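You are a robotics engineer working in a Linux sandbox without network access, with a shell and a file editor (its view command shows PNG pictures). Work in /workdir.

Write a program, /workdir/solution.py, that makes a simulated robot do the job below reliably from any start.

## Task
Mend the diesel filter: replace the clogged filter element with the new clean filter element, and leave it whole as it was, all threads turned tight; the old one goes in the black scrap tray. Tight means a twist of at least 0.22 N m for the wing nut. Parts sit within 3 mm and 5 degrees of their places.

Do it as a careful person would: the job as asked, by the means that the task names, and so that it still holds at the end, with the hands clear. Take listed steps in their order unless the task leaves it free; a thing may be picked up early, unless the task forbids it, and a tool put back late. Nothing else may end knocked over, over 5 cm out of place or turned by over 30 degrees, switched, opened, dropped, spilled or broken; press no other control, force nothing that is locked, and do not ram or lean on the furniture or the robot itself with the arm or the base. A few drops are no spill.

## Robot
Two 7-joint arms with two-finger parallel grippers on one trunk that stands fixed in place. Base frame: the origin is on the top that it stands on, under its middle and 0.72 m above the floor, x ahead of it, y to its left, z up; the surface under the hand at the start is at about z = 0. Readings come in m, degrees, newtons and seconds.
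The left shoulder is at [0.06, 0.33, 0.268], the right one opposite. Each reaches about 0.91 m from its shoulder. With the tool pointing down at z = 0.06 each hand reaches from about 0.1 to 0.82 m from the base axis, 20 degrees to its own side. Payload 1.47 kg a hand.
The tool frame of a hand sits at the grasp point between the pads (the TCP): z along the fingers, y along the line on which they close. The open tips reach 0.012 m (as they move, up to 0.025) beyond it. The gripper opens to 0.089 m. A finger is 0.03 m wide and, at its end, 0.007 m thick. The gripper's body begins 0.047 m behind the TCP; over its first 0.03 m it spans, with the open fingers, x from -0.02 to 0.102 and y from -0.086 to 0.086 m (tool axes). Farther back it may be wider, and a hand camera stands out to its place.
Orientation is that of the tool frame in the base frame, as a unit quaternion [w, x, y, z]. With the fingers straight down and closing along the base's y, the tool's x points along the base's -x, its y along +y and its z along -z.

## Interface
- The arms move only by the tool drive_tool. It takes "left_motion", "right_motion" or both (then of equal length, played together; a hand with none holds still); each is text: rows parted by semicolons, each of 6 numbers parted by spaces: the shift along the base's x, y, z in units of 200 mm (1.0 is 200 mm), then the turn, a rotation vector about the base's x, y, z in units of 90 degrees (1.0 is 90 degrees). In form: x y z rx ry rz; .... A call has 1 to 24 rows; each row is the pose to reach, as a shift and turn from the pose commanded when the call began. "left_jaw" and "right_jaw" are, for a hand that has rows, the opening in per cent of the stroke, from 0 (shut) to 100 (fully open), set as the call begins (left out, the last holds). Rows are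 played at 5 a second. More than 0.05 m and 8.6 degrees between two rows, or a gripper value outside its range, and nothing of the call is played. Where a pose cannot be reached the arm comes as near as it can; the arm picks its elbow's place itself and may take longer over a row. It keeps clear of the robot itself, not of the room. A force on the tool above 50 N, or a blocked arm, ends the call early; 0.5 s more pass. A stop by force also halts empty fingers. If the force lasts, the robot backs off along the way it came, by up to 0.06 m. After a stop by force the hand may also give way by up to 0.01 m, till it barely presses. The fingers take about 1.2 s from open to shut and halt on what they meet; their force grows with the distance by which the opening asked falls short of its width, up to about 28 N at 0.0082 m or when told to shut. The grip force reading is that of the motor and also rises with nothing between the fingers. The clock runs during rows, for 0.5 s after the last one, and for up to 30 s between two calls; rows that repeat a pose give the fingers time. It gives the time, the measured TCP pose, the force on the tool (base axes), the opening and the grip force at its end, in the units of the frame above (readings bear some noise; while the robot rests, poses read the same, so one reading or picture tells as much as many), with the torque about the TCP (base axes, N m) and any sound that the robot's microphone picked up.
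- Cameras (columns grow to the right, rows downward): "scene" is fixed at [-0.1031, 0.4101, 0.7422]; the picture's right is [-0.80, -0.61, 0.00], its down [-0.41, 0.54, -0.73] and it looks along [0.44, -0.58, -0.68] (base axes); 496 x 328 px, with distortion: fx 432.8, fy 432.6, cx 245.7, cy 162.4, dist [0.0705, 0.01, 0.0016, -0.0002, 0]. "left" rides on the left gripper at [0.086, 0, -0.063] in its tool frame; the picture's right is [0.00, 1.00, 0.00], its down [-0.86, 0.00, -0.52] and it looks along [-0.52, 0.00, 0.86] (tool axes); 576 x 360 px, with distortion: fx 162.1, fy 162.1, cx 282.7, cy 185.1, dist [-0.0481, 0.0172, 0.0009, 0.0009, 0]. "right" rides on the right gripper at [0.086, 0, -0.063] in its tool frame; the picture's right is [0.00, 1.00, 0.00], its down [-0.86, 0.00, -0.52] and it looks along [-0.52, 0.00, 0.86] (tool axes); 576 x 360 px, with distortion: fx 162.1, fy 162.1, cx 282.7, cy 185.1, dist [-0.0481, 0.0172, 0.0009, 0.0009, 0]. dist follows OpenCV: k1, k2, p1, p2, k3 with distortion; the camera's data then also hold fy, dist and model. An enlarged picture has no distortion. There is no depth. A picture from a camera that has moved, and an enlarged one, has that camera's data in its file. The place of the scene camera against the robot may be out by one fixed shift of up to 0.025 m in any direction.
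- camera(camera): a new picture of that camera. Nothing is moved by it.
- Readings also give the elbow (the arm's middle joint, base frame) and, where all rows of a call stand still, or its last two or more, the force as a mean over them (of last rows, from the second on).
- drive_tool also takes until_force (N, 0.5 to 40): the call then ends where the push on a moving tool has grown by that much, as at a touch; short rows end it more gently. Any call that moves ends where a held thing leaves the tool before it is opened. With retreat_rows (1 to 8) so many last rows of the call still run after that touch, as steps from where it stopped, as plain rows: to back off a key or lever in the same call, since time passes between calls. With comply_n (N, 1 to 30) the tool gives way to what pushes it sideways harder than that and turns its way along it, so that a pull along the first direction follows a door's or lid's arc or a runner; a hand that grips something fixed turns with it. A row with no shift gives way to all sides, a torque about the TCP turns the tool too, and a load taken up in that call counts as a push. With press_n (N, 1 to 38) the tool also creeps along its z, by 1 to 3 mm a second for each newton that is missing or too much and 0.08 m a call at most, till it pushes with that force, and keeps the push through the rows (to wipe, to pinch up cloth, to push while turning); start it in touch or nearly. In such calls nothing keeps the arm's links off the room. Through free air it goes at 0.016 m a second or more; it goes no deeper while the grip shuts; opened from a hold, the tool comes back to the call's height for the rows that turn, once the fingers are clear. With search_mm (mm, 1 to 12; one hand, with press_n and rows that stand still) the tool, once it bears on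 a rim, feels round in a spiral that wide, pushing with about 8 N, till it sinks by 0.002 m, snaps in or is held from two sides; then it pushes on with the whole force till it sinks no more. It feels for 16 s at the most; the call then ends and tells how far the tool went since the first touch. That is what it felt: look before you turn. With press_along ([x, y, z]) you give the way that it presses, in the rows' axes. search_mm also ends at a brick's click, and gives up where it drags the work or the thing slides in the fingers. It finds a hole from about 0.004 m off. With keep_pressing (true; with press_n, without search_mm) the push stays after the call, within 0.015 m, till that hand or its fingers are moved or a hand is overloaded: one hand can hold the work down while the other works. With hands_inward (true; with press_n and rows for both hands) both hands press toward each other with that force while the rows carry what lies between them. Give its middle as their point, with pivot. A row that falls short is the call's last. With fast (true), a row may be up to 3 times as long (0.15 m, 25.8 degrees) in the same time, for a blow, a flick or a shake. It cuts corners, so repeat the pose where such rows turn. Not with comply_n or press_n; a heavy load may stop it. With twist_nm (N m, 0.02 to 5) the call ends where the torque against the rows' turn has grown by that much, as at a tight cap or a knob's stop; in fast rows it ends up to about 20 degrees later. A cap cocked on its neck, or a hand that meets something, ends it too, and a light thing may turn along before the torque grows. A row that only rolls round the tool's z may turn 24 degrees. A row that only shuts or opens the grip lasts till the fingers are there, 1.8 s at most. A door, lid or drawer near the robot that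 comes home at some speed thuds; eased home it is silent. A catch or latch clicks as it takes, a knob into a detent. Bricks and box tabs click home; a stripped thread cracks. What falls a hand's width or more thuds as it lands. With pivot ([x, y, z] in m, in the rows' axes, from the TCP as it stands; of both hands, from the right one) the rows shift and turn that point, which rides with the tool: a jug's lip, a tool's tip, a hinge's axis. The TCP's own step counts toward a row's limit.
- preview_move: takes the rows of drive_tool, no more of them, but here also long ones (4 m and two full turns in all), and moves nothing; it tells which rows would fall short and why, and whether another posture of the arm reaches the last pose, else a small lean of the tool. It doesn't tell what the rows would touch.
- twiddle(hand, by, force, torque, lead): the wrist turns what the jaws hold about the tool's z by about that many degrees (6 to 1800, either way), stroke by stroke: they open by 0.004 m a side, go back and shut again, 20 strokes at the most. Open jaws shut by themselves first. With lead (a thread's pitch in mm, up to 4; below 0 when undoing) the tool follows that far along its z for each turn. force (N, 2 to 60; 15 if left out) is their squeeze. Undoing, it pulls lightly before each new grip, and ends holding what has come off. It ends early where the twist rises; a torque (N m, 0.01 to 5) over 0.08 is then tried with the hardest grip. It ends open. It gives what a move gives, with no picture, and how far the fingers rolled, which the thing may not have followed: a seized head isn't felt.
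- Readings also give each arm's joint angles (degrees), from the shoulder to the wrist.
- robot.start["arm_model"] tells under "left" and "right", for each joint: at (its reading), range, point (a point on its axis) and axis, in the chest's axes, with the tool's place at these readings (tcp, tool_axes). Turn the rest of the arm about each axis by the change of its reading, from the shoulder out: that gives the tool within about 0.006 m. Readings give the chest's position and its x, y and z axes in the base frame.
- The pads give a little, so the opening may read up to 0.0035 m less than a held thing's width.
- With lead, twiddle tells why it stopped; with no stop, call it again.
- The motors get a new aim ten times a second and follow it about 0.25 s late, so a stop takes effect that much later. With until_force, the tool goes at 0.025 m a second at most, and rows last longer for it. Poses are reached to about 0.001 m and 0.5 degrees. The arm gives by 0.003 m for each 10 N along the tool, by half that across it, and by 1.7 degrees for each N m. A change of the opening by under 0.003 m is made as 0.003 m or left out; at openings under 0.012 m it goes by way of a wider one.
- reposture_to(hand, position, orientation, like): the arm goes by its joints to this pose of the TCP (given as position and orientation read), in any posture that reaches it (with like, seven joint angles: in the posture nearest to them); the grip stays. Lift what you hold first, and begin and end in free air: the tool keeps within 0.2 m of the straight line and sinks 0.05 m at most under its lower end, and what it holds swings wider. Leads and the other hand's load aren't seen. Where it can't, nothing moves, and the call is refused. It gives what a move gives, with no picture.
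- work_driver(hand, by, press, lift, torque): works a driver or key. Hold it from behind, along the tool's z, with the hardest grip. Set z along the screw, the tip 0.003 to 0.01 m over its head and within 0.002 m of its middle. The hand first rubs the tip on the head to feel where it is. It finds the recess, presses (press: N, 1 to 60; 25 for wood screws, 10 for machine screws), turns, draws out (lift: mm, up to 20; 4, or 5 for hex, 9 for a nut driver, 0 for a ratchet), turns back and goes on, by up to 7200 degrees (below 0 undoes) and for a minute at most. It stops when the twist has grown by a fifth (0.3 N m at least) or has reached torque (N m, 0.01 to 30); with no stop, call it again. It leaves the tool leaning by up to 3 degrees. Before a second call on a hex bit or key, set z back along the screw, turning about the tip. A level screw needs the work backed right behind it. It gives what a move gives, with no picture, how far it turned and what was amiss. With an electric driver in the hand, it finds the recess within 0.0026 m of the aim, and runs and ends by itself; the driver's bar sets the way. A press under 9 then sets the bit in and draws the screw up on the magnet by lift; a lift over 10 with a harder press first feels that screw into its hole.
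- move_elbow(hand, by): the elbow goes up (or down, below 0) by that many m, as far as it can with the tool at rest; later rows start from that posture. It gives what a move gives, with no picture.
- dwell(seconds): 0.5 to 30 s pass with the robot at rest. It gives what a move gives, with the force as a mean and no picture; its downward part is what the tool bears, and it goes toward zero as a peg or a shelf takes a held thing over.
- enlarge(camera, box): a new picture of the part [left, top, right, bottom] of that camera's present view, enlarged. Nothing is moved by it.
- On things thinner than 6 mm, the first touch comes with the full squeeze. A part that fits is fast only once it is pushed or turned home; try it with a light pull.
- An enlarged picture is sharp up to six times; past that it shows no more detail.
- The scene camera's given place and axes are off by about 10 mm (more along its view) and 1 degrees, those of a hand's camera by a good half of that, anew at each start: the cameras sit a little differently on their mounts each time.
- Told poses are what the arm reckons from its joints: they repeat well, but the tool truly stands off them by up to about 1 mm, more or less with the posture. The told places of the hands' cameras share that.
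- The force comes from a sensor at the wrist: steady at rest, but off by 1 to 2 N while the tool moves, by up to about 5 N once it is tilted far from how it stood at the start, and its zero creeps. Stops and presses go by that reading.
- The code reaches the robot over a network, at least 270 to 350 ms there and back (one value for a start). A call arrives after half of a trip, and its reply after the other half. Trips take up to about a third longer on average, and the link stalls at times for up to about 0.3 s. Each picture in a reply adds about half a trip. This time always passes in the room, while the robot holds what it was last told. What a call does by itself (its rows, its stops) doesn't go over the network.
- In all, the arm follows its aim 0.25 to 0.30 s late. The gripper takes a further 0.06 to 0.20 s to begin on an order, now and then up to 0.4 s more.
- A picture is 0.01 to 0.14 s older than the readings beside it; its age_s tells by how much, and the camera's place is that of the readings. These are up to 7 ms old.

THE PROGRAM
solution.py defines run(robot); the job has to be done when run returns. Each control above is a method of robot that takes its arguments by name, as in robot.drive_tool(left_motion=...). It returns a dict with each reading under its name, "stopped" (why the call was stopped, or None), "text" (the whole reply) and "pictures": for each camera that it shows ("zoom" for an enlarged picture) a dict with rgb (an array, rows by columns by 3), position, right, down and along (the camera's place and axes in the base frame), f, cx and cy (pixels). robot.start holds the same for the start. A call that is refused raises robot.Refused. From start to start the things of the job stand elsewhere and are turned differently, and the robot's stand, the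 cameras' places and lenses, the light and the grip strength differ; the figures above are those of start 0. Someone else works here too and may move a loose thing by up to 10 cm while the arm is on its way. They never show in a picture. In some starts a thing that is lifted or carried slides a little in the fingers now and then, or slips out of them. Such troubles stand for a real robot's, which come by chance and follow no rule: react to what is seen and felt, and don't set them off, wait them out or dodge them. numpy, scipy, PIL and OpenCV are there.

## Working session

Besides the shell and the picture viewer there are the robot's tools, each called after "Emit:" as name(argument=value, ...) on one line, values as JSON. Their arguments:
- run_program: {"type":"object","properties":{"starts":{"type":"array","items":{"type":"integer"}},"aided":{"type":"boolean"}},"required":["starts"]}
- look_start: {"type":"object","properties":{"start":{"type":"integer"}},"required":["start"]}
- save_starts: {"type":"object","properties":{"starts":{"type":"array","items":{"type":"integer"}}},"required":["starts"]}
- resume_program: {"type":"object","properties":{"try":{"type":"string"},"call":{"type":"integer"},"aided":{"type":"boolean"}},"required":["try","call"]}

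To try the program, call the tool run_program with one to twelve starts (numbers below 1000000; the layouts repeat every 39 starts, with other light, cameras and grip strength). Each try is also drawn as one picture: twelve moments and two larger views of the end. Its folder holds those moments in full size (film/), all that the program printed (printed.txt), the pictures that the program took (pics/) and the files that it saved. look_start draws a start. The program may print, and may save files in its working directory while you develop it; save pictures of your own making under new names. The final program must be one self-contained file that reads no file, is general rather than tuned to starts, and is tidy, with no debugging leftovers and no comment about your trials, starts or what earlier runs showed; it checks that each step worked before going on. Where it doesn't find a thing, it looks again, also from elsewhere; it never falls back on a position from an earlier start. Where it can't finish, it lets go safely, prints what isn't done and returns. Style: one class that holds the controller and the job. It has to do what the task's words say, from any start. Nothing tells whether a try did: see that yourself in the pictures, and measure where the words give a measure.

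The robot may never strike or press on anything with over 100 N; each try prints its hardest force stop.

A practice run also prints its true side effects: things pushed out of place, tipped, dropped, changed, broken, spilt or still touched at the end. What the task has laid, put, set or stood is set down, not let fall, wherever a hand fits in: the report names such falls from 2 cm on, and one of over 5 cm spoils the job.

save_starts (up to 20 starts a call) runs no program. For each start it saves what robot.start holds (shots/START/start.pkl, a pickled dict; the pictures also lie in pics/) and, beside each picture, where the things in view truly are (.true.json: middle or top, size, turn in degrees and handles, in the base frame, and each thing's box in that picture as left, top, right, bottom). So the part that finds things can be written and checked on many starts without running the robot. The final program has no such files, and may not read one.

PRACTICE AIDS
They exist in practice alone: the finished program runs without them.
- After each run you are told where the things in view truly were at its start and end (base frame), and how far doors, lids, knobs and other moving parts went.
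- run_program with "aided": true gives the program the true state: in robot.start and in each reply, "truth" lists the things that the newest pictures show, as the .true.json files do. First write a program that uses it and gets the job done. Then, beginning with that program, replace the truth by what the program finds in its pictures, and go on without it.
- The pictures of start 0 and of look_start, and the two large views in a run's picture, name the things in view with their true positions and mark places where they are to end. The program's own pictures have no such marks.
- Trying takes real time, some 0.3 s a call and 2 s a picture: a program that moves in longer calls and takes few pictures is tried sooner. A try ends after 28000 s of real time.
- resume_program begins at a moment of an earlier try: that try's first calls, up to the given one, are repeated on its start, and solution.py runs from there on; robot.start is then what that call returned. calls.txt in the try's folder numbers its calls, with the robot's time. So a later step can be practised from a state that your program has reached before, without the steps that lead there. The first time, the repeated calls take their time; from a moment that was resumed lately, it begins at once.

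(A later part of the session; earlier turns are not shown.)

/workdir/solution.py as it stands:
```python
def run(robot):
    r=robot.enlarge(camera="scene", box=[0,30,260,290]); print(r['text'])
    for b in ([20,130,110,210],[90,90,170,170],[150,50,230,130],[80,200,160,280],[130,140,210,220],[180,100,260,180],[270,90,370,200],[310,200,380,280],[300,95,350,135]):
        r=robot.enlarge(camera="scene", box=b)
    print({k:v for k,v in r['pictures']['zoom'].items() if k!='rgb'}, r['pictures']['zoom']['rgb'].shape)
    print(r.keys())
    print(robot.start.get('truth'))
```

Emit:
run_program(starts=[6], aided=true)

```text
start 6: the program ran to its end; ended at 5 s after 10 calls; force stops 0; side effects: none; picture: runs/003_start6/film.png
truly, at the start (base frame, m): filter bowl middle [0.24, -0.246, 0.076], turned -132.0 degrees; clean filter element middle [0.176, -0.02, 0.038], turned -93.0 degrees; filter lid middle [0.24, -0.246, 0.091], turned -132.0 degrees; wing nut middle [0.24, -0.246, 0.147], turned -132.0 degrees; scrap top [0.265, -0.462, 0.004], turned -88.0 degrees; leaflet middle [0.559, -0.102, 0.133], turned -108.0 degrees; black scrap tray middle [0.265, -0.462, 0.02], turned -88.0 degrees
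truly, at the end (base frame, m): filter bowl middle [0.24, -0.246, 0.076], turned -132.0 degrees; clean filter element middle [0.176, -0.02, 0.038], turned -93.0 degrees; filter lid middle [0.24, -0.246, 0.091], turned -132.0 degrees; wing nut middle [0.24, -0.246, 0.147], turned -132.0 degrees; scrap top [0.265, -0.462, 0.004], turned -88.0 degrees; leaflet middle [0.559, -0.102, 0.133], turned -108.0 degrees; black scrap tray middle [0.265, -0.462, 0.02], turned -88.0 degrees
1.25 times; it has an f, cx and cy of its own
{'position': array([0.2411, 0.4622, 0.6877]), 'right': array([-0.975 , -0.2221,  0.    ]), 'down': array([-0.1562,  0.6856, -0.711 ]), 'along': array([ 0.1579, -0.6932, -0.7032]), 'f': 3552.4, 'cx': -393.5, 'cy': 546.4, 'age_s': 0.102} (324, 496, 3)
dict_keys(['stopped', 'text', '8.12 times; it has an f, cx and cy of its own', 'truth', 'pictures'])
[{'name': 'filter bowl', 'centre': [0.24, -0.246, 0.076], 'size': [0.176, 0.12, 0.152], 'yaw': -132.0, 'tilt': 0, 'foot_top_z': [0.0, 0.152]}, {'name': 'clean filter element', 'centre': [0.176, -0.02, 0.038], 'size': [0.054, 0.054, 0.075], 'yaw': -93.0, 'tilt': 0, 'foot_top_z': [0.0, 0.075]}, {'name': 'filter lid', 'centre': [0.24, -0.246, 0.091], 'size': [0.075, 0.075, 0.089], 'yaw': -132.0, 'tilt': 0, 'foot_top_z': [0.046, 0.135]}, {'name': 'wing nut', 'centre': [0.24, -0.246, 0.147], 'size': [0.046, 0.018, 0.023], 'yaw': -132.0, 'tilt': 0, 'foot_top_z': [0.135, 0.158]}, {'name': 'scrap', 'top': [0.265, -0.462, 0.004], 'size': [0.134, 0.124], 'yaw': -88.0}, {'name': 'leaflet', 'centre': [0.559, -0.102, 0.133], 'size': [0.42, 0.193, 0.265], 'yaw': -108.0, 'tilt': 0, 'foot_top_z': [0.0, 0.265]}, {'name': 'black scrap tray', 'centre': [0.265, -0.462, 0.02], 'size': [0.14, 0.13, 0.04], 'yaw': -88.0, 'tilt':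 0, 'foot_top_z': [0.0, 0.04]}]
```

```bash
cd /workdir; ls -R runs/003_start6; cat runs/003_start6/calls.txt; cat > dev/mont.py <<'E'
import sys,cv2,numpy as np
def mont(files,out,cols=3,w=None,label=True):
    ims=[cv2.imread(f) if isinstance(f,str) else f for f in files]
    if w: ims=[cv2.resize(i,(w,int(i.shape[0]*w/i.shape[1])),interpolation=cv2.INTER_AREA if w<i.shape[1] else cv2.INTER_CUBIC) for i in ims]
    H=max(i.shape[0] for i in ims);W=max(i.shape[1] for i in ims)
    rows=(len(ims)+cols-1)//cols
    o=np.zeros((rows*H,cols*W,3),np.uint8)
    for k,i in enumerate(ims):
        y,x=k//cols*H,k%cols*W
        o[y:y+i.shape[0],x:x+i.shape[1]]=i
        if label and isinstance(files[k],str): cv2.putText(o,files[k].split('/')[-1][:-4]+' '+files[k].split('/')[1][-10:],(x+3,y+13),0,0.45,(0,255,255),1)
    cv2.imwrite(out,o)
if __name__=='__main__':
    mont(sys.argv[4:],sys.argv[1],int(sys.argv[2]),int(sys.argv[3]) or None)
E
python3 dev/mont.py dev/m.png 3 0 runs/003_start6/pics/*zoom.png
```

```text
runs/003_start6:
calls.txt
film
film.png
pics
printed.txt
solution.py

runs/003_start6/film:
00_0s.png
01_0s.png
02_0s.png
03_0s.png
04_0s.png
05_0s.png
06_5s.png
07_5s.png
08_5s.png
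09_5s.png
10_5s.png
11_5s.png

runs/003_start6/pics:
000_left.json
000_left.png
000_right.json
000_right.png
000_scene.json
000_scene.png
001_zoom.json
001_zoom.png
002_zoom.json
002_zoom.png
003_zoom.json
003_zoom.png
004_zoom.json
004_zoom.png
005_zoom.json
005_zoom.png
006_zoom.json
006_zoom.png
007_zoom.json
007_zoom.png
008_zoom.json
008_zoom.png
009_zoom.json
009_zoom.png
010_zoom.json
010_zoom.png
1 0.2 s enlarge
2 0.7 s enlarge
3 1.2 s enlarge
4 1.7 s enlarge
5 2.2 s enlarge
6 2.7 s enlarge
7 3.3 s enlarge
8 3.7 s enlarge
9 4.2 s enlarge
10 4.7 s enlarge
```

View /workdir/dev/m.png

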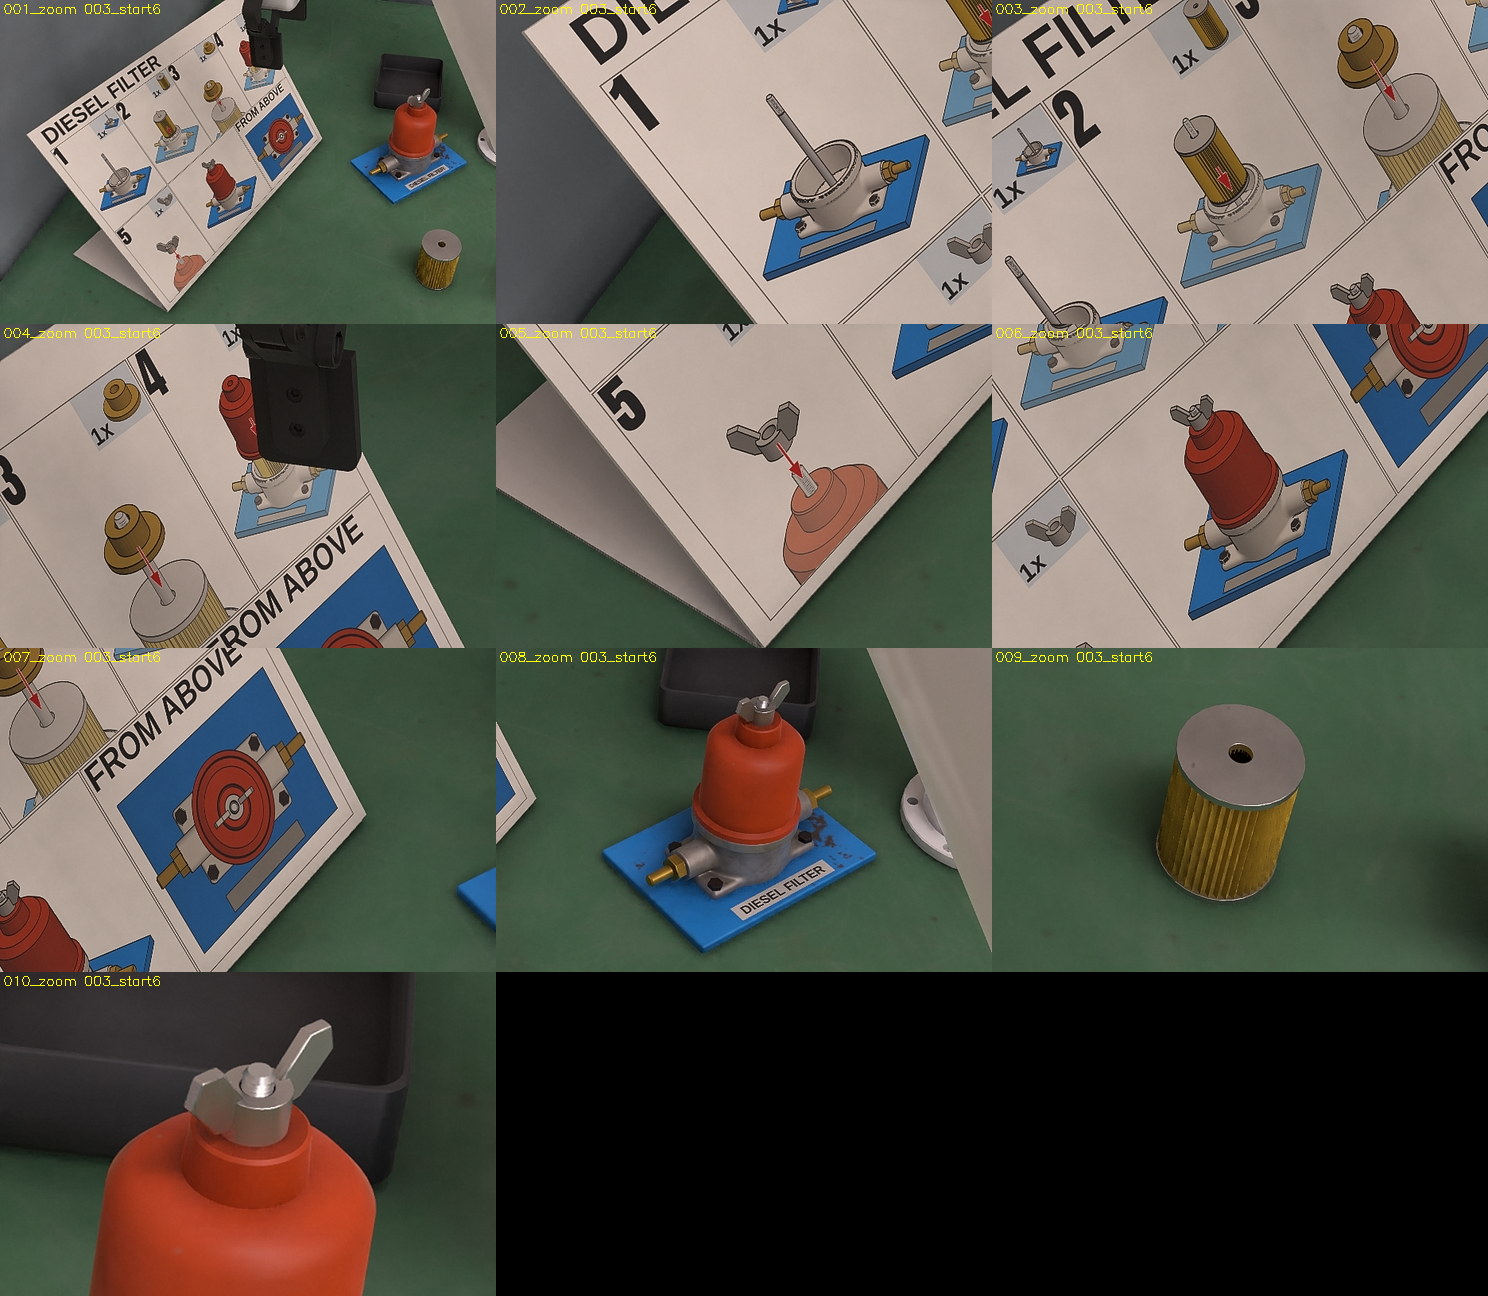

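```bash
cd /workdir; cat > dev/lib.py <<'E'
import time, pickle
import numpy as np, cv2
from scipy.spatial.transform import Rotation as Rot
np.set_printoptions(precision=4, suppress=True, linewidth=200)
R0=np.diag([-1.,1,-1])
def down(yaw): return Rot.from_euler('z',yaw,degrees=True).as_matrix()@R0
class C:
    def __init__(s,robot):
        s.r=robot; s.now=dict(robot.start); s.truth={}
        s.take(robot.start,False)
        s.cmd={h:s.pose(h) for h in ('left','right')}
    def take(s,r,show=True):
        s.now.update(r)
        for t in r.get('truth') or []: s.truth[t['name']]=t
        return r
    def pose(s,h):
        q=s.now[h+'_orientation']
        return np.array(s.now[h+'_position']),Rot.from_quat([*q[1:],q[0]]).as_matrix()
    def yaw(s,h):
        R=s.pose(h)[1]; return np.degrees(np.arctan2(-R[1,0],-R[0,0]))
    def show(s,h,tag=''):
        n=s.now
        print(f"{tag:10s} t={n['clock']:.1f} p={np.array(n[h+'_position'])} yaw={s.yaw(h):.1f} F={n[h+'_contact_force']} T={n[h+'_torque']} gap={n[h+'_finger_gap']} g={n[h+'_grip_force']} j7={n[h+'_joint angles'][6]} stop={n['stopped']}", [ (k,v) for k,v in s.last.items() if not k.startswith(('left_','right_','chest')) and k not in('text','pictures','truth','clock','stopped')])
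    def rows(s,h,rows,jaw=None,tag='',**kw):
        txt='; '.join(' '.join('%.5f'%v for v in np.r_[np.array(r[:3])/0.2,np.array(r[3:])/90]) for r in rows)
        a={h+'_motion':txt}
        if jaw is not None: a[h+'_jaw']=jaw
        r=s.take(s.r.drive_tool(**a,**kw)); s.last=r
        p,R=s.cmd[h]
        if r['stopped'] or 'press_n' in kw or 'comply_n' in kw: s.cmd[h]=s.pose(h)
        else: s.cmd[h]=(p+rows[-1][:3],Rot.from_rotvec(rows[-1][3:],degrees=True).as_matrix()@R)
        if tag is not None: s.show(h,tag)
        return r
    def go(s,h,pos=None,R=None,jaw=None,step=0.04,hold=1,tag='go',**kw):
        while True:
            p,Rc=s.cmd[h]
            d=np.zeros(3) if pos is None else np.array(pos)-p
            w=np.zeros(3) if R is None else Rot.from_matrix(R@Rc.T).as_rotvec(degrees=True)
            n=max(1,int(np.ceil(max(np.linalg.norm(d)/step,np.linalg.norm(w)/8))))
            rows=[np.r_[d,w]*(i+1)/n for i in range(n)]+[np.r_[d,w]]*hold
            r=s.rows(h,rows[:24],jaw,tag=tag,**kw)
            if r['stopped'] or len(rows)<=24: return r
    def roll(s,h,ang,dz=0,step=22,jaw=None,tag='roll',**kw):
        n=int(np.ceil(abs(ang)/step))
        return s.rows(h,[np.r_[0,0,dz,0,0,ang]*(i+1)/n for i in range(n)],jaw,tag=tag,**kw)
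    def jaw(s,h,j,n=2,tag='jaw'): return s.rows(h,[np.zeros(6)]*n,j,tag=tag)
    def pic(s,cam):
        r=s.r.camera(camera=cam); s.take({k:v for k,v in r.items() if k=='truth'}); return r['pictures'][cam]
    def zoom(s,cam,box):
        r=s.r.enlarge(camera=cam,box=[int(b) for b in box]); s.take({k:v for k,v in r.items() if k=='truth'}); return r['pictures']['zoom']
    def zoom_at(s,h,P,k=4):
        p,R=s.pose(h); c=p+R@[0.086,0,-0.063]
        v=R.T@(np.array(P)-c); z=v@[-0.517,0,0.856]
        u=282.7+162.1*v[1]/z; w=185+162.1*(v@[-0.856,0,-0.517])/z
        W,H=576/k,360/k
        l=np.clip(u-W/2,0,576-W); t=np.clip(w-H/2,0,360-H)
        return s.zoom(h,[l,t,l+W,t+H])
    def tr(s,*names):
        for n,t in s.truth.items():
            if not names or any(k in n for k in names): print('   TRUE',t)
E
cat > dev/e1.py <<'E'
def run(robot):
    c=C(robot); h='right'
    b=np.array(c.truth['wing nut']['centre']); wy=c.truth['wing nut']['yaw']
    t=time.time()
    r=c.go('left',[0.35,0.35,0.4]); print(r['text'], r['pictures'].keys(), time.time()-t)
    t=time.time()
    c.go(h,[b[0],b[1],0.25],down(wy)); print(time.time()-t); t=time.time()
    print(c.now['right_joint angles'])
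    c.pic(h); print(time.time()-t); t=time.time()
    c.zoom_at(h,b,5); print(time.time()-t)
    c.go(h,[b[0],b[1],0.19])
    c.pic(h); c.zoom_at(h,b,5)
    for j in (0,25,50,75,100):
        c.jaw(h,j); c.zoom(h,[180,180,396,315])
    c.pic('scene')
    c.tr()
E
cat dev/lib.py dev/e1.py > solution.py
```

```text
(no output)
```

Emit:
run_program(starts=[0], aided=true)

```text
start 0: the program ran to its end; ended at 20 s after 18 calls; force stops 0; side effects: none; picture: runs/004_start0/film.png
truly, at the start (base frame, m): filter bowl middle [0.197, 0.002, 0.076], turned -107.0 degrees; clean filter element middle [0.344, 0.205, 0.038], turned 158.0 degrees; filter lid middle [0.197, 0.002, 0.091], turned -107.0 degrees; wing nut middle [0.197, 0.002, 0.147], turned -107.0 degrees; scrap top [0.273, -0.27, 0.004], turned -109.0 degrees; leaflet middle [0.632, -0.092, 0.133], turned -88.0 degrees; black scrap tray middle [0.273, -0.27, 0.02], turned -109.0 degrees
truly, at the end (base frame, m): filter bowl middle [0.197, 0.002, 0.076], turned -107.0 degrees; clean filter element middle [0.344, 0.205, 0.038], turned 158.0 degrees; filter lid middle [0.197, 0.002, 0.091], turned -107.0 degrees; wing nut middle [0.197, 0.002, 0.147], turned -107.0 degrees; scrap top [0.273, -0.27, 0.004], turned -109.0 degrees; black scrap tray middle [0.273, -0.27, 0.02], turned -109.0 degrees
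6123
go         t=5.7 p=[0.1965 0.0016 0.25  ] yaw=-107.0 F=[0.0, -0.3, 0.3] T=[0.04, 0.0, 0.01] gap=0.0888 g=0.1 j7=-11.6 stop=None [("right joints allow a turn about the tool's z of", [230.0, -180.0])]
1.5791995525360107
[49.0, -23.2, 16.3, 135.0, 6.9, 67.8, -11.6]
0.837397575378418
0.5269584655761719
go         t=8.0 p=[0.1966 0.0023 0.19  ] yaw=-106.8 F=[0.0, -0.1, 0.1] T=[0.02, -0.01, 0.01] gap=0.0888 g=0.0 j7=-11.3 stop=None [("right joints allow a turn about the tool's z of", [230.0, -170.0])]
jaw        t=11.3 p=[0.1966 0.0022 0.1901] yaw=-106.8 F=[0.1, -0.2, 0.2] T=[0.04, 0.0, 0.01] gap=0.0 g=22.5 j7=-11.3 stop=None [("right joints allow a turn about the tool's z of", [230.0, -170.0])]
jaw        t=13.3 p=[0.1966 0.0022 0.19  ] yaw=-106.8 F=[0.2, 0.0, 0.4] T=[0.0, 0.02, 0.01] gap=0.0221 g=0.1 j7=-11.3 stop=None [("right joints allow a turn about the tool's z of", [230.0, -170.0])]
jaw        t=15.3 p=[0.1966 0.0022 0.19  ] yaw=-106.8 F=[0.0, -0.1, 0.3] T=[0.01, 0.0, 0.01] gap=0.0449 g=0.1 j7=-11.3 stop=None [("right joints allow a turn about the tool's z of", [230.0, -170.0])]
jaw        t=17.4 p=[0.1966 0.0023 0.19  ] yaw=-106.8 F=[0.2, 0.0, 0.1] T=[0.0, 0.03, 0.01] gap=0.0667 g=0.1 j7=-11.3 stop=None [("right joints allow a turn about the tool's z of", [230.0, -170.0])]
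jaw        t=19.4 p=[0.1966 0.0023 0.1899] yaw=-106.8 F=[0.1, -0.1, 0.1] T=[0.01, 0.01, 0.01] gap=0.0888 g=0.0 j7=-11.3 stop=None [("right joints allow a turn about the tool's z of", [230.0, -170.0])]
   TRUE {'name': 'filter bowl', 'centre': [0.197, 0.002, 0.076], 'size': [0.176, 0.12, 0.152], 'yaw': -107.0, 'tilt': 0, 'foot_top_z': [0.0, 0.152]}
   TRUE {'name': 'clean filter element', 'centre': [0.344, 0.205, 0.038], 'size': [0.054, 0.054, 0.075], 'yaw': 158.0, 'tilt': 0, 'foot_top_z': [0.0, 0.075]}
   TRUE {'name': 'filter lid', 'centre': [0.197, 0.002, 0.091], 'size': [0.075, 0.075, 0.089], 'yaw': -107.0, 'tilt': 0, 'foot_top_z': [0.046, 0.135]}
   TRUE {'name': 'wing nut', 'centre': [0.197, 0.002, 0.147], 'size': [0.046, 0.018, 0.023], 'yaw': -107.0, 'tilt': 0, 'foot_top_z': [0.135, 0.158]}
   TRUE {'name': 'scrap', 'top': [0.273, -0.27, 0.004], 'size': [0.134, 0.124], 'yaw': -109.0}
   TRUE {'name': 'leaflet', 'centre': [0.632, -0.092, 0.133], 'size': [0.42, 0.193, 0.265], 'yaw': -88.0, 'tilt': 0, 'foot_top_z': [0.0, 0.265]}
   TRUE {'name': 'black scrap tray', 'centre': [0.273, -0.27, 0.02], 'size': [0.14, 0.13, 0.04], 'yaw': -109.0, 'tilt': 0, 'foot_top_z': [0.0, 0.04]}
```

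```bash
cd /workdir; head -30 runs/004_start0/printed.txt | cut -c1-400; ls runs/004_start0/pics/*.png; python3 dev/mont.py dev/m.png 3 0 $(ls runs/004_start0/pics/*.png | grep -v 000_)
```

```text
go         t=1.9 p=[0.3497 0.3504 0.3995] yaw=0.1 F=[0.2, -0.1, -0.1] T=[0.01, 0.02, 0.0] gap=0.0888 g=0.0 j7=-147.7 stop=None [("left joints allow a turn about the tool's z of", [80.0, -360.0])]
clock: 1.9
left_position: [0.3497, 0.3504, 0.3995]
left_orientation: [0.0, -0.001, 1.0, -0.001]
left_contact_force: [0.2, -0.1, -0.1]
left_torque: [0.01, 0.02, 0.0]
left_finger_gap: 0.0888
left_grip_force: 0.0
left_joint angles: [65.1, -51.0, -35.8, 116.8, -28.2, 106.1, -147.7]
left_elbow: [0.0028, 0.5251, 0.4861]
right_position: [0.3644, -0.1435, 0.3962]
right_orientation: [0.0, -0.001, 1.0, 0.0]
right_contact_force: [0.0, 0.1, -0.2]
right_torque: [-0.01, 0.01, 0.0]
right_finger_gap: 0.0888
right_grip_force: 0.1
right_joint angles: [61.7, -24.2, -22.4, 110.6, -9.0, 91.9, -139.2]
right_elbow: [0.0419, -0.4059, 0.555]
left joints allow a turn about the tool's z of: [80.0, -360.0]
chest position: [0.0001, -0.0001, 0.268]
chest axes: [[1.0, 0.0001, 0.0], [-0.0001, 1.0, 0.0], [0.0, 0.0, 1.0]] dict_keys([]) 0.8664252758026123
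go         t=5.7 p=[0.1965 0.0016 0.25  ] yaw=-107.0 F=[0.0, -0.3, 0.3] T=[0.04, 0.0, 0.01] gap=0.0888 g=0.1 j7=-11.6 stop=None [("right joints allow a turn about the tool's z of", [230.0, -180.0])]
1.5791995525360107
[49.0, -23.2, 16.3, 135.0, 6.9, 67.8, -11.6]
0.837397575378418
0.5269584655761719
go         t=8.0 p=[0.1966 0.0023 0.19  ] yaw=-106.8 F=[0.0, -0.1, 0.1] T=[0.02, -0.01, 0.01] gap=0.0888 g=0.0 j7=-11.3 stop=None [("right joints allow a turn about the tool's z of", [230.0, -170.0])]
jaw        t=11.3 p=[0.1966 0.0022 0.1901] yaw=-106.8 F=[0.1, -0.2, 0.2] T=[0.04, 0.0, 0.01] gap=0.0 g=22.5 j7=-11.3 stop=None [("right joints allow a turn about the tool's z of", [230.0, -170.0])]
jaw        t=13.3 p=[0.1966 0.0022 0.19  ] yaw=-106.8 F=[0.2, 0.0, 0.4] T=[0.0, 0.02, 0.01] gap=0.0221 g=0.1 j7=-11.3 stop=None [("right joints allow a turn about the tool's z of", [230.0, -170.0])]
jaw        t=15.3 p=[0.1966 0.0022 0.19  ] yaw=-106.8 F=[0.0, -0.1, 0.3] T=[0.01, 0.0, 0.01] gap=0.0449 g=0.1 j7=-11.3 stop=None [("right joints allow a turn about the tool's z of", [230.0, -170.0])]
runs/004_start0/pics/000_left.png
runs/004_start0/pics/000_right.png
runs/004_start0/pics/000_scene.png
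runs/004_start0/pics/004_right.png
runs/004_start0/pics/005_zoom.png
runs/004_start0/pics/007_right.png
runs/004_start0/pics/008_zoom.png
runs/004_start0/pics/011_zoom.png
runs/004_start0/pics/013_zoom.png
runs/004_start0/pics/015_zoom.png
runs/004_start0/pics/018_zoom.png
runs/004_start0/pics/020_zoom.png
runs/004_start0/pics/021_scene.png
```

View /workdir/dev/m.png

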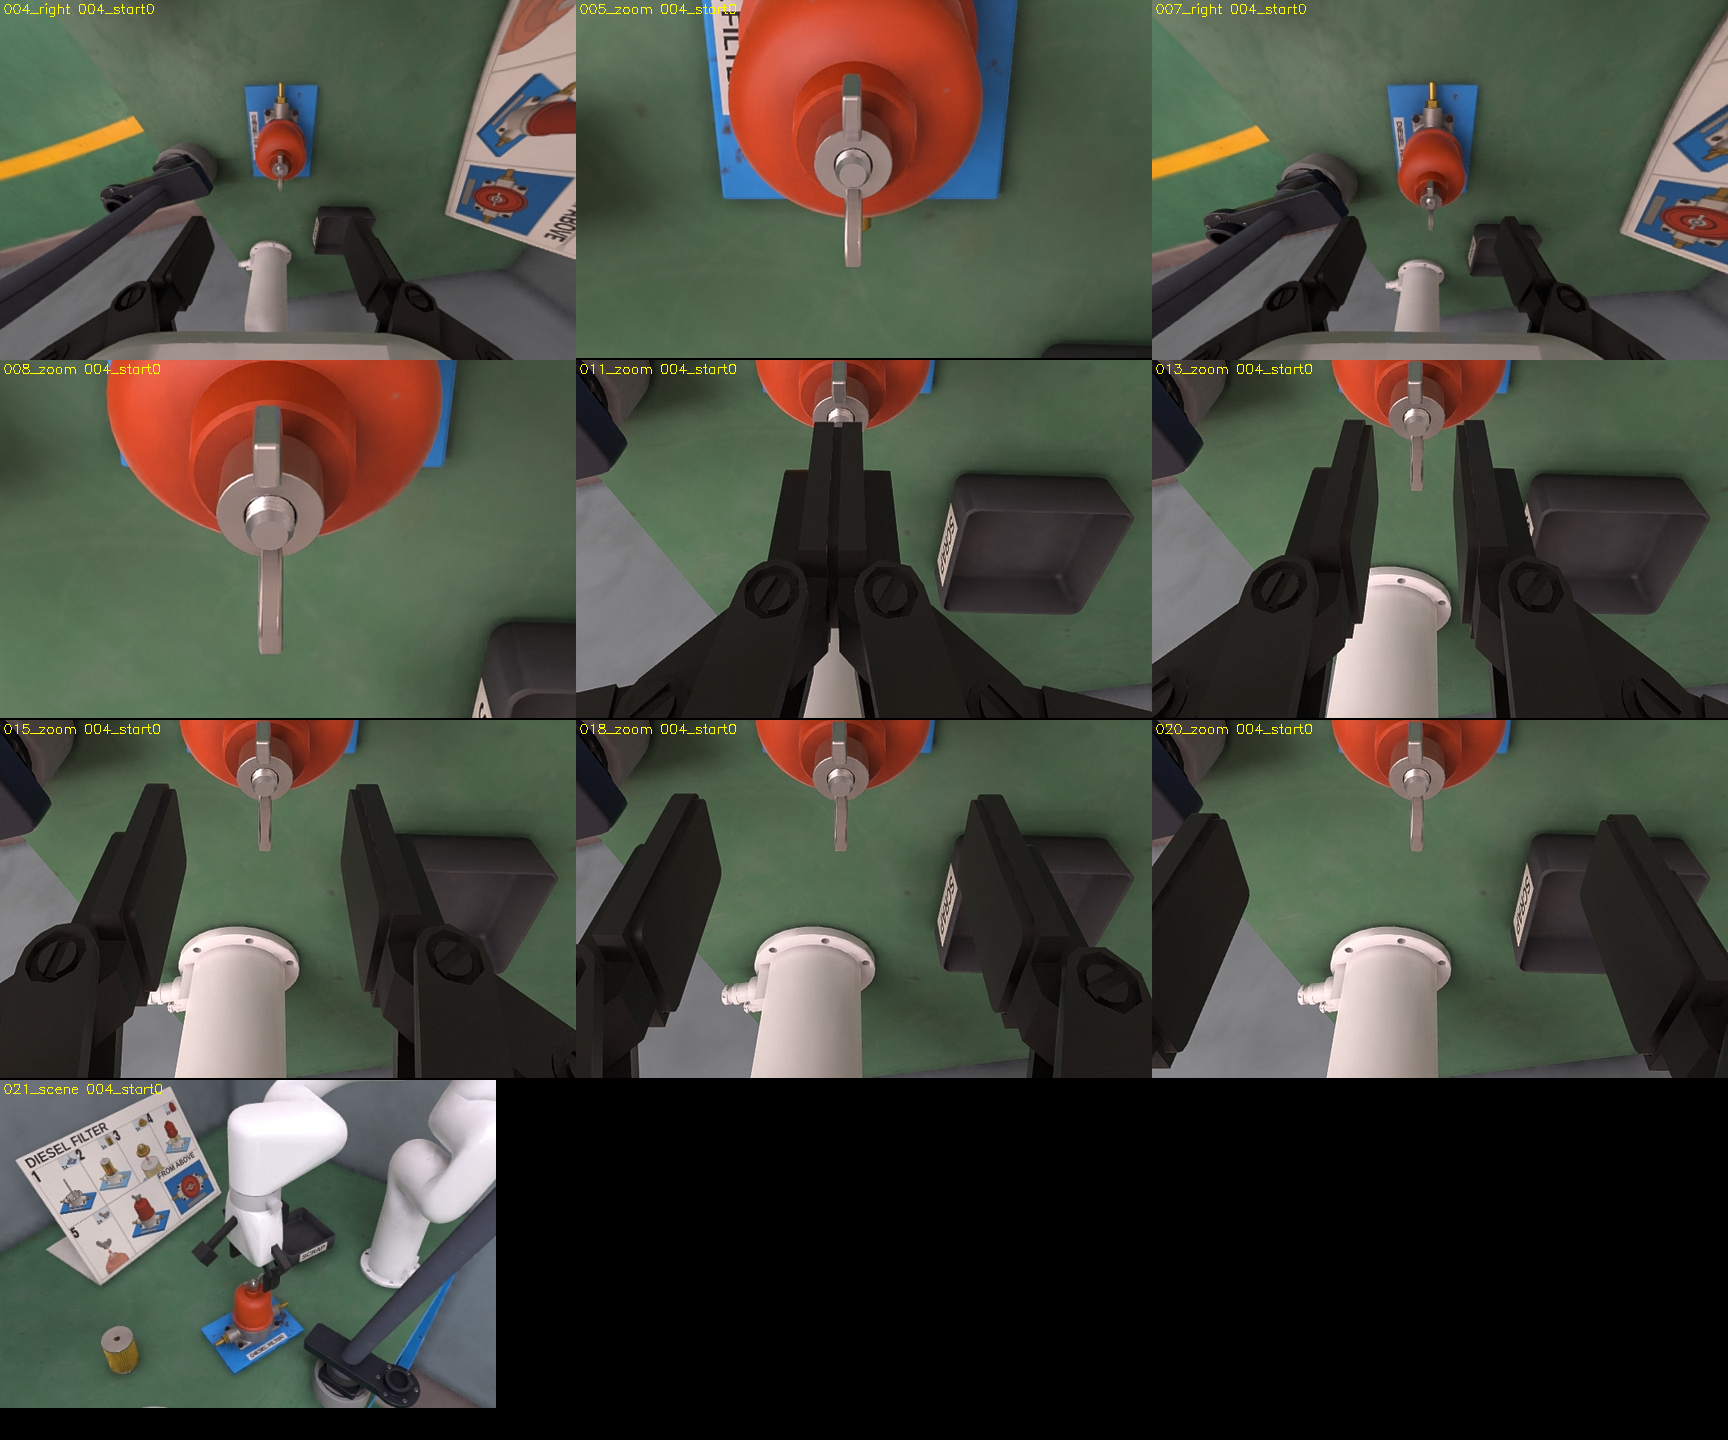

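```bash
cd /workdir; sed -i "s/if not k.startswith(('left_','right_','chest'))/if not k.startswith(('left','right','chest'))/" dev/lib.py; cat > dev/e1.py <<'E'
def run(robot):
    c=C(robot); h='right'
    b=np.array(c.truth['wing nut']['centre']); wy=c.truth['wing nut']['yaw']
    r=c.go('left',[0.35,0.35,0.4])
    c.go(h,[b[0],b[1],0.22],down(wy),jaw=50)
    c.go(h,[b[0],b[1],0.162],step=0.015,until_force=5)
    c.jaw(h,0,3); c.zoom_at(h,b,5)
    for k in range(6):
        c.roll(h,5); c.jaw(h,None,3)
    c.zoom_at(h,b,5)
    for k in range(5):
        c.roll(h,30); c.jaw(h,None,3)
    c.zoom_at(h,b,5); c.tr('nut','bowl')
    for k in range(6):
        c.jaw(h,70); c.roll(h,-180); c.jaw(h,0); c.roll(h,180); c.zoom_at(h,b,5); c.tr('nut')
    c.pic('scene')
    c.tr()
E
cat dev/lib.py dev/e1.py > solution.py
```

```text
(no output)
```

Emit:
run_program(starts=[0], aided=true)

```text
start 0: the program ran to its end; ended at 100 s after 60 calls; force stops 0; side effects: ff nut is still touched; picture: runs/005_start0/film.png
truly, at the start (base frame, m): filter bowl middle [0.197, 0.002, 0.076], turned -107.0 degrees; clean filter element middle [0.344, 0.205, 0.038], turned 158.0 degrees; filter lid middle [0.197, 0.002, 0.091], turned -107.0 degrees; wing nut middle [0.197, 0.002, 0.147], turned -107.0 degrees; scrap top [0.273, -0.27, 0.004], turned -109.0 degrees; leaflet middle [0.632, -0.092, 0.133], turned -88.0 degrees; black scrap tray middle [0.273, -0.27, 0.02], turned -109.0 degrees
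truly, at the end (base frame, m): filter bowl middle [0.197, 0.002, 0.076], turned -107.0 degrees; clean filter element middle [0.344, 0.205, 0.038], turned 158.0 degrees; filter lid middle [0.197, 0.002, 0.091], turned -107.0 degrees; wing nut middle [0.197, 0.002, 0.151], turned 52.0 degrees; scrap top [0.273, -0.27, 0.004], turned -109.0 degrees; black scrap tray middle [0.273, -0.27, 0.02], turned -109.0 degrees; leaflet middle [0.632, -0.092, 0.133], turned -88.0 degrees
   TRUE {'name': 'wing nut', 'centre': [0.197, 0.002, 0.15], 'size': [0.046, 0.018, 0.023], 'yaw': 52.0, 'tilt': 0, 'foot_top_z': [0.138, 0.161]}
jaw        t=82.2 p=[0.1968 0.0028 0.1624] yaw=73.3 F=[-0.1, -0.3, 0.0] T=[0.03, -0.02, 0.0] gap=0.0621 g=0.0 j7=-175.6 stop=None []
roll       t=84.8 p=[0.1968 0.002  0.1621] yaw=-107.1 F=[0.1, -0.2, 0.0] T=[0.03, 0.0, 0.01] gap=0.0621 g=0.1 j7=-4.3 stop=None []
jaw        t=87.0 p=[0.1968 0.0021 0.162 ] yaw=-107.2 F=[-1.0, 0.0, 0.3] T=[0.03, 0.02, 0.02] gap=0.0168 g=28.2 j7=-4.2 stop=None []
roll       t=89.7 p=[0.1968 0.0023 0.1626] yaw=73.0 F=[-0.9, -0.8, 2.3] T=[-0.01, -0.03, -0.03] gap=0.0168 g=27.8 j7=-175.3 stop=None []
   TRUE {'name': 'wing nut', 'centre': [0.197, 0.002, 0.15], 'size': [0.046, 0.018, 0.023], 'yaw': -128.0, 'tilt': 0, 'foot_top_z': [0.139, 0.162]}
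jaw        t=92.2 p=[0.1967 0.0021 0.1621] yaw=72.8 F=[0.0, 0.2, 0.0] T=[-0.03, -0.01, 0.01] gap=0.0621 g=0.1 j7=-175.0 stop=None []
roll       t=94.8 p=[0.1973 0.0015 0.1617] yaw=-107.2 F=[0.2, -0.5, 0.0] T=[0.06, 0.0, 0.0] gap=0.0621 g=0.1 j7=-4.2 stop=None []
jaw        t=96.8 p=[0.1967 0.0018 0.1617] yaw=-106.8 F=[-0.8, 0.3, 0.0] T=[0.03, 0.03, 0.0] gap=0.0168 g=27.4 j7=-4.3 stop=None []
roll       t=99.4 p=[0.1968 0.0025 0.1623] yaw=73.2 F=[0.5, 4.3, 0.2] T=[-0.04, -0.02, -0.04] gap=0.0168 g=27.9 j7=-176.0 stop=None []
   TRUE {'name': 'wing nut', 'centre': [0.197, 0.002, 0.151], 'size': [0.046, 0.018, 0.023], 'yaw': 52.0, 'tilt': 0, 'foot_top_z': [0.139, 0.162]}
   TRUE {'name': 'filter bowl', 'centre': [0.197, 0.002, 0.076], 'size': [0.176, 0.12, 0.152], 'yaw': -107.0, 'tilt': 0, 'foot_top_z': [0.0, 0.152]}
   TRUE {'name': 'clean filter element', 'centre': [0.344, 0.205, 0.038], 'size': [0.054, 0.054, 0.075], 'yaw': 158.0, 'tilt': 0, 'foot_top_z': [0.0, 0.075]}
   TRUE {'name': 'filter lid', 'centre': [0.197, 0.002, 0.091], 'size': [0.075, 0.075, 0.089], 'yaw': -107.0, 'tilt': 0, 'foot_top_z': [0.046, 0.135]}
   TRUE {'name': 'wing nut', 'centre': [0.197, 0.002, 0.151], 'size': [0.046, 0.018, 0.023], 'yaw': 52.0, 'tilt': 0, 'foot_top_z': [0.139, 0.162]}
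   TRUE {'name': 'scrap', 'top': [0.273, -0.27, 0.004], 'size': [0.134, 0.124], 'yaw': -109.0}
   TRUE {'name': 'leaflet', 'centre': [0.632, -0.092, 0.133], 'size': [0.42, 0.193, 0.265], 'yaw': -88.0, 'tilt': 0, 'foot_top_z': [0.0, 0.265]}
   TRUE {'name': 'black scrap tray', 'centre': [0.273, -0.27, 0.02], 'size': [0.14, 0.13, 0.04], 'yaw': -109.0, 'tilt': 0, 'foot_top_z': [0.0, 0.04]}
```

```bash
cd /workdir; head -42 runs/005_start0/printed.txt | cut -c1-170; python3 dev/mont.py dev/m.png 3 400 $(ls runs/005_start0/pics/*.png | grep -v 000_ | sed -n '1,4p;9,10p')
```

```text
go         t=1.9 p=[0.3497 0.3504 0.3995] yaw=0.1 F=[0.2, -0.1, -0.1] T=[0.01, 0.02, 0.0] gap=0.0888 g=0.0 j7=-147.7 stop=None []
go         t=5.7 p=[0.1968 0.0017 0.2196] yaw=-107.2 F=[0.0, -0.2, 0.4] T=[0.03, -0.01, 0.01] gap=0.0444 g=0.1 j7=-10.9 stop=None []
go         t=9.0 p=[0.1971 0.0013 0.1619] yaw=-107.1 F=[0.0, 0.1, 0.3] T=[0.0, -0.01, 0.01] gap=0.0444 g=0.1 j7=-10.5 stop=None []
jaw        t=11.2 p=[0.1965 0.0017 0.1619] yaw=-107.0 F=[-2.6, 0.5, 0.2] T=[-0.02, -0.02, -0.1] gap=0.0179 g=28.1 j7=-10.5 stop=None []
roll       t=12.7 p=[0.1966 0.0018 0.1619] yaw=-102.3 F=[-0.8, 0.3, 0.3] T=[0.06, -0.01, -0.1] gap=0.0179 g=27.8 j7=-15.2 stop=None []
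jaw        t=14.1 p=[0.1966 0.0017 0.1619] yaw=-102.1 F=[0.1, 0.0, 0.1] T=[-0.02, -0.07, -0.06] gap=0.0179 g=27.8 j7=-15.3 stop=None []
roll       t=15.1 p=[0.1966 0.0016 0.1619] yaw=-97.3 F=[0.1, -0.2, 0.3] T=[0.02, -0.09, 0.0] gap=0.0177 g=28.3 j7=-20.0 stop=None []
jaw        t=16.5 p=[0.1966 0.0016 0.1619] yaw=-97.1 F=[0.3, -0.6, 0.4] T=[-0.03, -0.11, 0.08] gap=0.0177 g=28.0 j7=-20.1 stop=None []
roll       t=17.6 p=[0.1967 0.0016 0.1619] yaw=-92.2 F=[0.2, -0.4, 0.6] T=[0.04, -0.03, -0.01] gap=0.0173 g=28.1 j7=-24.9 stop=None []
jaw        t=19.0 p=[0.1967 0.0016 0.1619] yaw=-91.9 F=[0.3, 0.0, 0.4] T=[0.05, -0.02, 0.13] gap=0.0173 g=27.2 j7=-25.0 stop=None []
roll       t=20.0 p=[0.1968 0.0016 0.1619] yaw=-87.0 F=[0.2, -0.2, 0.6] T=[0.03, 0.0, 0.04] gap=0.0168 g=28.5 j7=-29.9 stop=None []
jaw        t=21.4 p=[0.1968 0.0016 0.1619] yaw=-86.8 F=[0.7, -0.2, 0.4] T=[0.03, 0.07, 0.02] gap=0.0168 g=27.8 j7=-30.0 stop=None []
roll       t=22.4 p=[0.1968 0.0017 0.1619] yaw=-82.3 F=[0.2, 0.3, 0.2] T=[0.05, -0.01, -0.04] gap=0.0168 g=28.0 j7=-34.4 stop=None []
jaw        t=23.8 p=[0.1968 0.0017 0.1619] yaw=-82.1 F=[0.0, 0.8, 0.2] T=[0.11, -0.01, 0.1] gap=0.0168 g=28.0 j7=-34.5 stop=None []
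roll       t=24.8 p=[0.1969 0.0017 0.1619] yaw=-77.4 F=[-0.2, -0.9, 1.5] T=[0.04, 0.07, -0.06] gap=0.0168 g=27.1 j7=-39.1 stop=None []
jaw        t=26.2 p=[0.1969 0.0017 0.1619] yaw=-77.3 F=[-0.1, -0.6, 1.2] T=[0.06, 0.08, -0.02] gap=0.0168 g=28.3 j7=-39.2 stop=None []
roll       t=27.9 p=[0.1971 0.0016 0.1619] yaw=-47.0 F=[0.2, -0.2, 0.4] T=[0.1, -0.03, -0.03] gap=0.0168 g=28.0 j7=-68.4 stop=None []
jaw        t=29.3 p=[0.1971 0.0016 0.1619] yaw=-47.1 F=[0.1, -0.1, 0.3] T=[0.06, -0.04, 0.04] gap=0.0168 g=27.8 j7=-68.4 stop=None []
roll       t=30.5 p=[0.1974 0.0019 0.162 ] yaw=-17.1 F=[0.6, 0.2, 0.2] T=[0.04, -0.01, 0.01] gap=0.0168 g=28.2 j7=-97.4 stop=None []
jaw        t=31.9 p=[0.1973 0.0019 0.162 ] yaw=-17.1 F=[0.6, 0.7, 0.4] T=[0.03, -0.01, 0.03] gap=0.0168 g=27.5 j7=-97.3 stop=None []
roll       t=33.1 p=[0.1977 0.0024 0.1624] yaw=12.9 F=[2.1, 2.4, 0.3] T=[0.01, -0.03, -0.03] gap=0.0168 g=28.3 j7=-126.3 stop=None []
jaw        t=34.5 p=[0.1977 0.0024 0.1624] yaw=12.9 F=[2.2, 2.3, 0.1] T=[0.01, -0.04, -0.01] gap=0.0168 g=28.0 j7=-126.3 stop=None []
roll       t=35.8 p=[0.1975 0.0027 0.1625] yaw=42.8 F=[2.1, 2.5, 0.2] T=[-0.01, 0.01, -0.02] gap=0.0168 g=28.0 j7=-155.2 stop=None []
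jaw        t=37.2 p=[0.1975 0.0027 0.1625] yaw=42.8 F=[1.8, 2.7, 0.2] T=[-0.02, -0.06, 0.0] gap=0.0168 g=27.7 j7=-155.1 stop=None []
roll       t=38.5 p=[0.1968 0.0025 0.1626] yaw=73.2 F=[0.1, 3.9, 0.1] T=[0.04, 0.01, -0.03] gap=0.0168 g=28.2 j7=-175.5 stop=None []
jaw        t=40.0 p=[0.1968 0.0025 0.1626] yaw=73.2 F=[0.3, 3.9, 0.1] T=[0.0, -0.01, -0.01] gap=0.0168 g=27.6 j7=-175.4 stop=None []
   TRUE {'name': 'filter bowl', 'centre': [0.197, 0.002, 0.076], 'size': [0.176, 0.12, 0.152], 'yaw': -107.0, 'tilt': 0, 'foot_top_z': [0.0, 0.152]}
   TRUE {'name': 'wing nut', 'centre': [0.197, 0.002, 0.147], 'size': [0.046, 0.018, 0.023], 'yaw': 51.0, 'tilt': 0, 'foot_top_z': [0.136, 0.159]}
jaw        t=42.2 p=[0.197  0.0011 0.1623] yaw=73.1 F=[0.0, 0.1, 0.3] T=[-0.01, 0.0, 0.01] gap=0.0623 g=0.0 j7=-175.6 stop=None []
roll       t=44.8 p=[0.1971 0.0016 0.1619] yaw=-107.2 F=[-0.2, 0.0, 0.1] T=[-0.01, -0.04, -0.01] gap=0.0623 g=0.2 j7=-3.3 stop=None []
jaw        t=47.0 p=[0.1966 0.0018 0.1615] yaw=-107.2 F=[-2.3, 0.7, 0.3] T=[0.0, -0.01, 0.02] gap=0.0168 g=28.7 j7=-3.3 stop=None []
roll       t=49.6 p=[0.1969 0.0026 0.162 ] yaw=73.0 F=[0.1, 4.3, 0.1] T=[-0.01, 0.02, -0.03] gap=0.0168 g=27.5 j7=-175.4 stop=None []
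   TRUE {'name': 'wing nut', 'centre': [0.197, 0.002, 0.148], 'size': [0.046, 0.018, 0.023], 'yaw': -129.0, 'tilt': 0, 'foot_top_z': [0.136, 0.159]}
jaw        t=52.3 p=[0.197  0.0025 0.1618] yaw=73.2 F=[0.2, -0.2, 0.0] T=[0.03, 0.02, 0.02] gap=0.0616 g=0.1 j7=-175.4 stop=None []
roll       t=54.9 p=[0.1973 0.0016 0.1617] yaw=-107.5 F=[0.5, 0.0, 0.1] T=[-0.01, 0.04, 0.01] gap=0.0616 g=0.0 j7=-3.8 stop=None []
jaw        t=56.9 p=[0.1965 0.0018 0.1616] yaw=-107.2 F=[-2.3, 0.8, 0.0] T=[0.03, 0.03, 0.03] gap=0.0168 g=28.1 j7=-3.7 stop=None []
roll       t=59.5 p=[0.197  0.0025 0.1621] yaw=73.2 F=[-1.6, 2.7, 0.1] T=[-0.06, -0.04, -0.03] gap=0.0168 g=28.1 j7=-176.4 stop=None []
   TRUE {'name': 'wing nut', 'centre': [0.197, 0.002, 0.148], 'size': [0.046, 0.018, 0.023], 'yaw': 52.0, 'tilt': 0, 'foot_top_z': [0.137, 0.16]}
jaw        t=62.0 p=[0.1971 0.0019 0.1618] yaw=73.2 F=[0.0, -0.2, 0.2] T=[0.02, -0.01, 0.02] gap=0.0623 g=0.0 j7=-176.4 stop=None []
roll       t=64.6 p=[0.1963 0.0015 0.1621] yaw=-107.2 F=[0.1, -0.2, -0.3] T=[0.02, 0.0, 0.01] gap=0.0623 g=0.1 j7=-3.8 stop=None []
jaw        t=66.8 p=[0.1967 0.0021 0.1618] yaw=-107.0 F=[-1.9, 0.4, 0.0] T=[0.04, 0.0, 0.05] gap=0.0168 g=27.8 j7=-4.1 stop=None []
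roll       t=69.4 p=[0.1969 0.0021 0.1623] yaw=72.9 F=[-0.2, 0.0, -0.2] T=[0.01, -0.01, -0.03] gap=0.0168 g=27.7 j7=-175.8 stop=None []
```

View /workdir/dev/m.png

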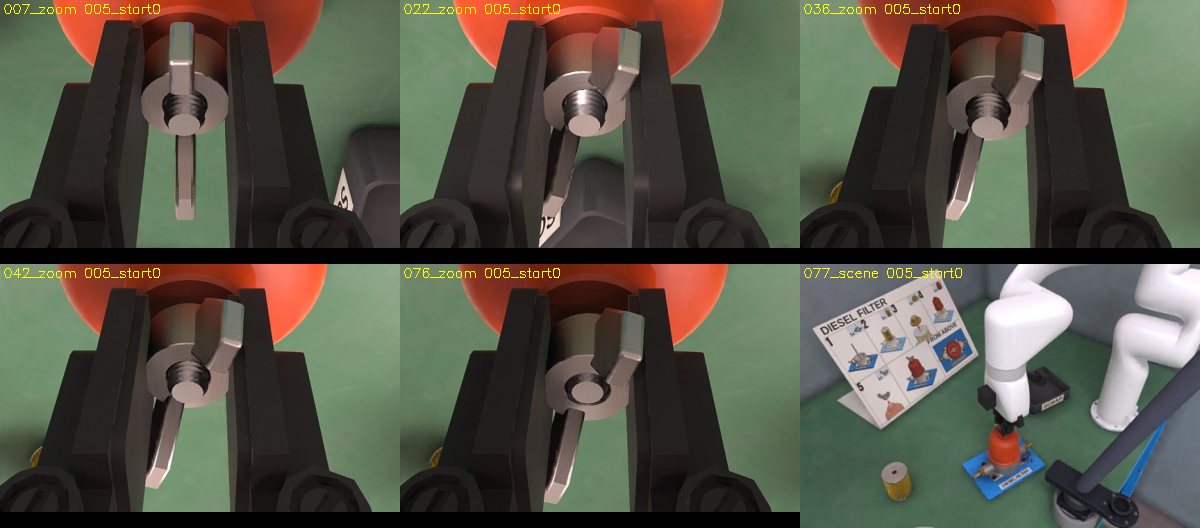

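```bash
cd /workdir; sed -i "s/^R0=np.diag/import builtins\n_log=open('log.txt','w')\ndef print(*a): builtins.print(*a,file=_log,flush=True)\nR0=np.diag/" dev/lib.py; cat > dev/e1.py <<'E'
def run(robot):
    c=C(robot); h='right'
    b=np.array(c.truth['wing nut']['centre']); wy=c.truth['wing nut']['yaw']
    r=c.go('left',[0.35,0.35,0.4])
    c.go(h,[b[0],b[1],0.22],down(wy),jaw=65)
    c.go(h,[b[0],b[1],0.162],step=0.015,until_force=5)
    c.jaw(h,0,3)
    for k in range(12): c.roll(h,3,tag='brk')
    c.roll(h,180-36-22)
    Z=np.zeros(6)
    for k in range(30):
        c.rows(h,[Z]*4+[np.r_[0,0,0,0,0,-180]*(i+1)/8 for i in range(8)],65,tag=None)
        c.rows(h,[Z]*5+[np.r_[0,0,0.000625,0,0,180]*(i+1)/8 for i in range(8)]+[np.r_[0,0,0.000625,0,0,180]]*2,0,tag='st%d'%k)
        if k>=10:
            c.rows(h,[np.r_[0,0,0.002,0,0,0]]*4,tag='pull')
            f=c.now[h+'_contact_force'][2]
            c.zoom_at(h,b+[0,0,0.01],5); c.tr('nut')
            if f>-1.5: break
            c.rows(h,[np.r_[0,0,-0.002,0,0,0]]*2,tag=None)
    c.rows(h,[np.r_[0,0,0.002*i,0,0,0] for i in range(1,6)],until_force=5)
    c.zoom_at(h,b+[0,0,0.01],4); c.tr('nut')
E
cat dev/lib.py dev/e1.py > solution.py
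```

```text
(no output)
```

Emit:
run_program(starts=[0], aided=true)

```text
start 0: the program ran to its end; ended at 138 s after 48 calls; force stops 0; side effects: ff nut is still touched; picture: runs/006_start0/film.png
truly, at the start (base frame, m): filter bowl middle [0.197, 0.002, 0.076], turned -107.0 degrees; clean filter element middle [0.344, 0.205, 0.038], turned 158.0 degrees; filter lid middle [0.197, 0.002, 0.091], turned -107.0 degrees; wing nut middle [0.197, 0.002, 0.147], turned -107.0 degrees; scrap top [0.273, -0.27, 0.004], turned -109.0 degrees; leaflet middle [0.632, -0.092, 0.133], turned -88.0 degrees; black scrap tray middle [0.273, -0.27, 0.02], turned -109.0 degrees
truly, at the end (base frame, m): filter bowl middle [0.197, 0.002, 0.076], turned -107.0 degrees; clean filter element middle [0.344, 0.205, 0.038], turned 158.0 degrees; filter lid middle [0.197, 0.002, 0.091], turned -107.0 degrees; wing nut middle [0.197, 0.001, 0.166], turned 29.0 degrees; scrap top [0.273, -0.27, 0.004], turned -109.0 degrees; black scrap tray middle [0.273, -0.27, 0.02], turned -109.0 degrees; leaflet middle [0.632, -0.092, 0.133], turned -88.0 degrees
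```

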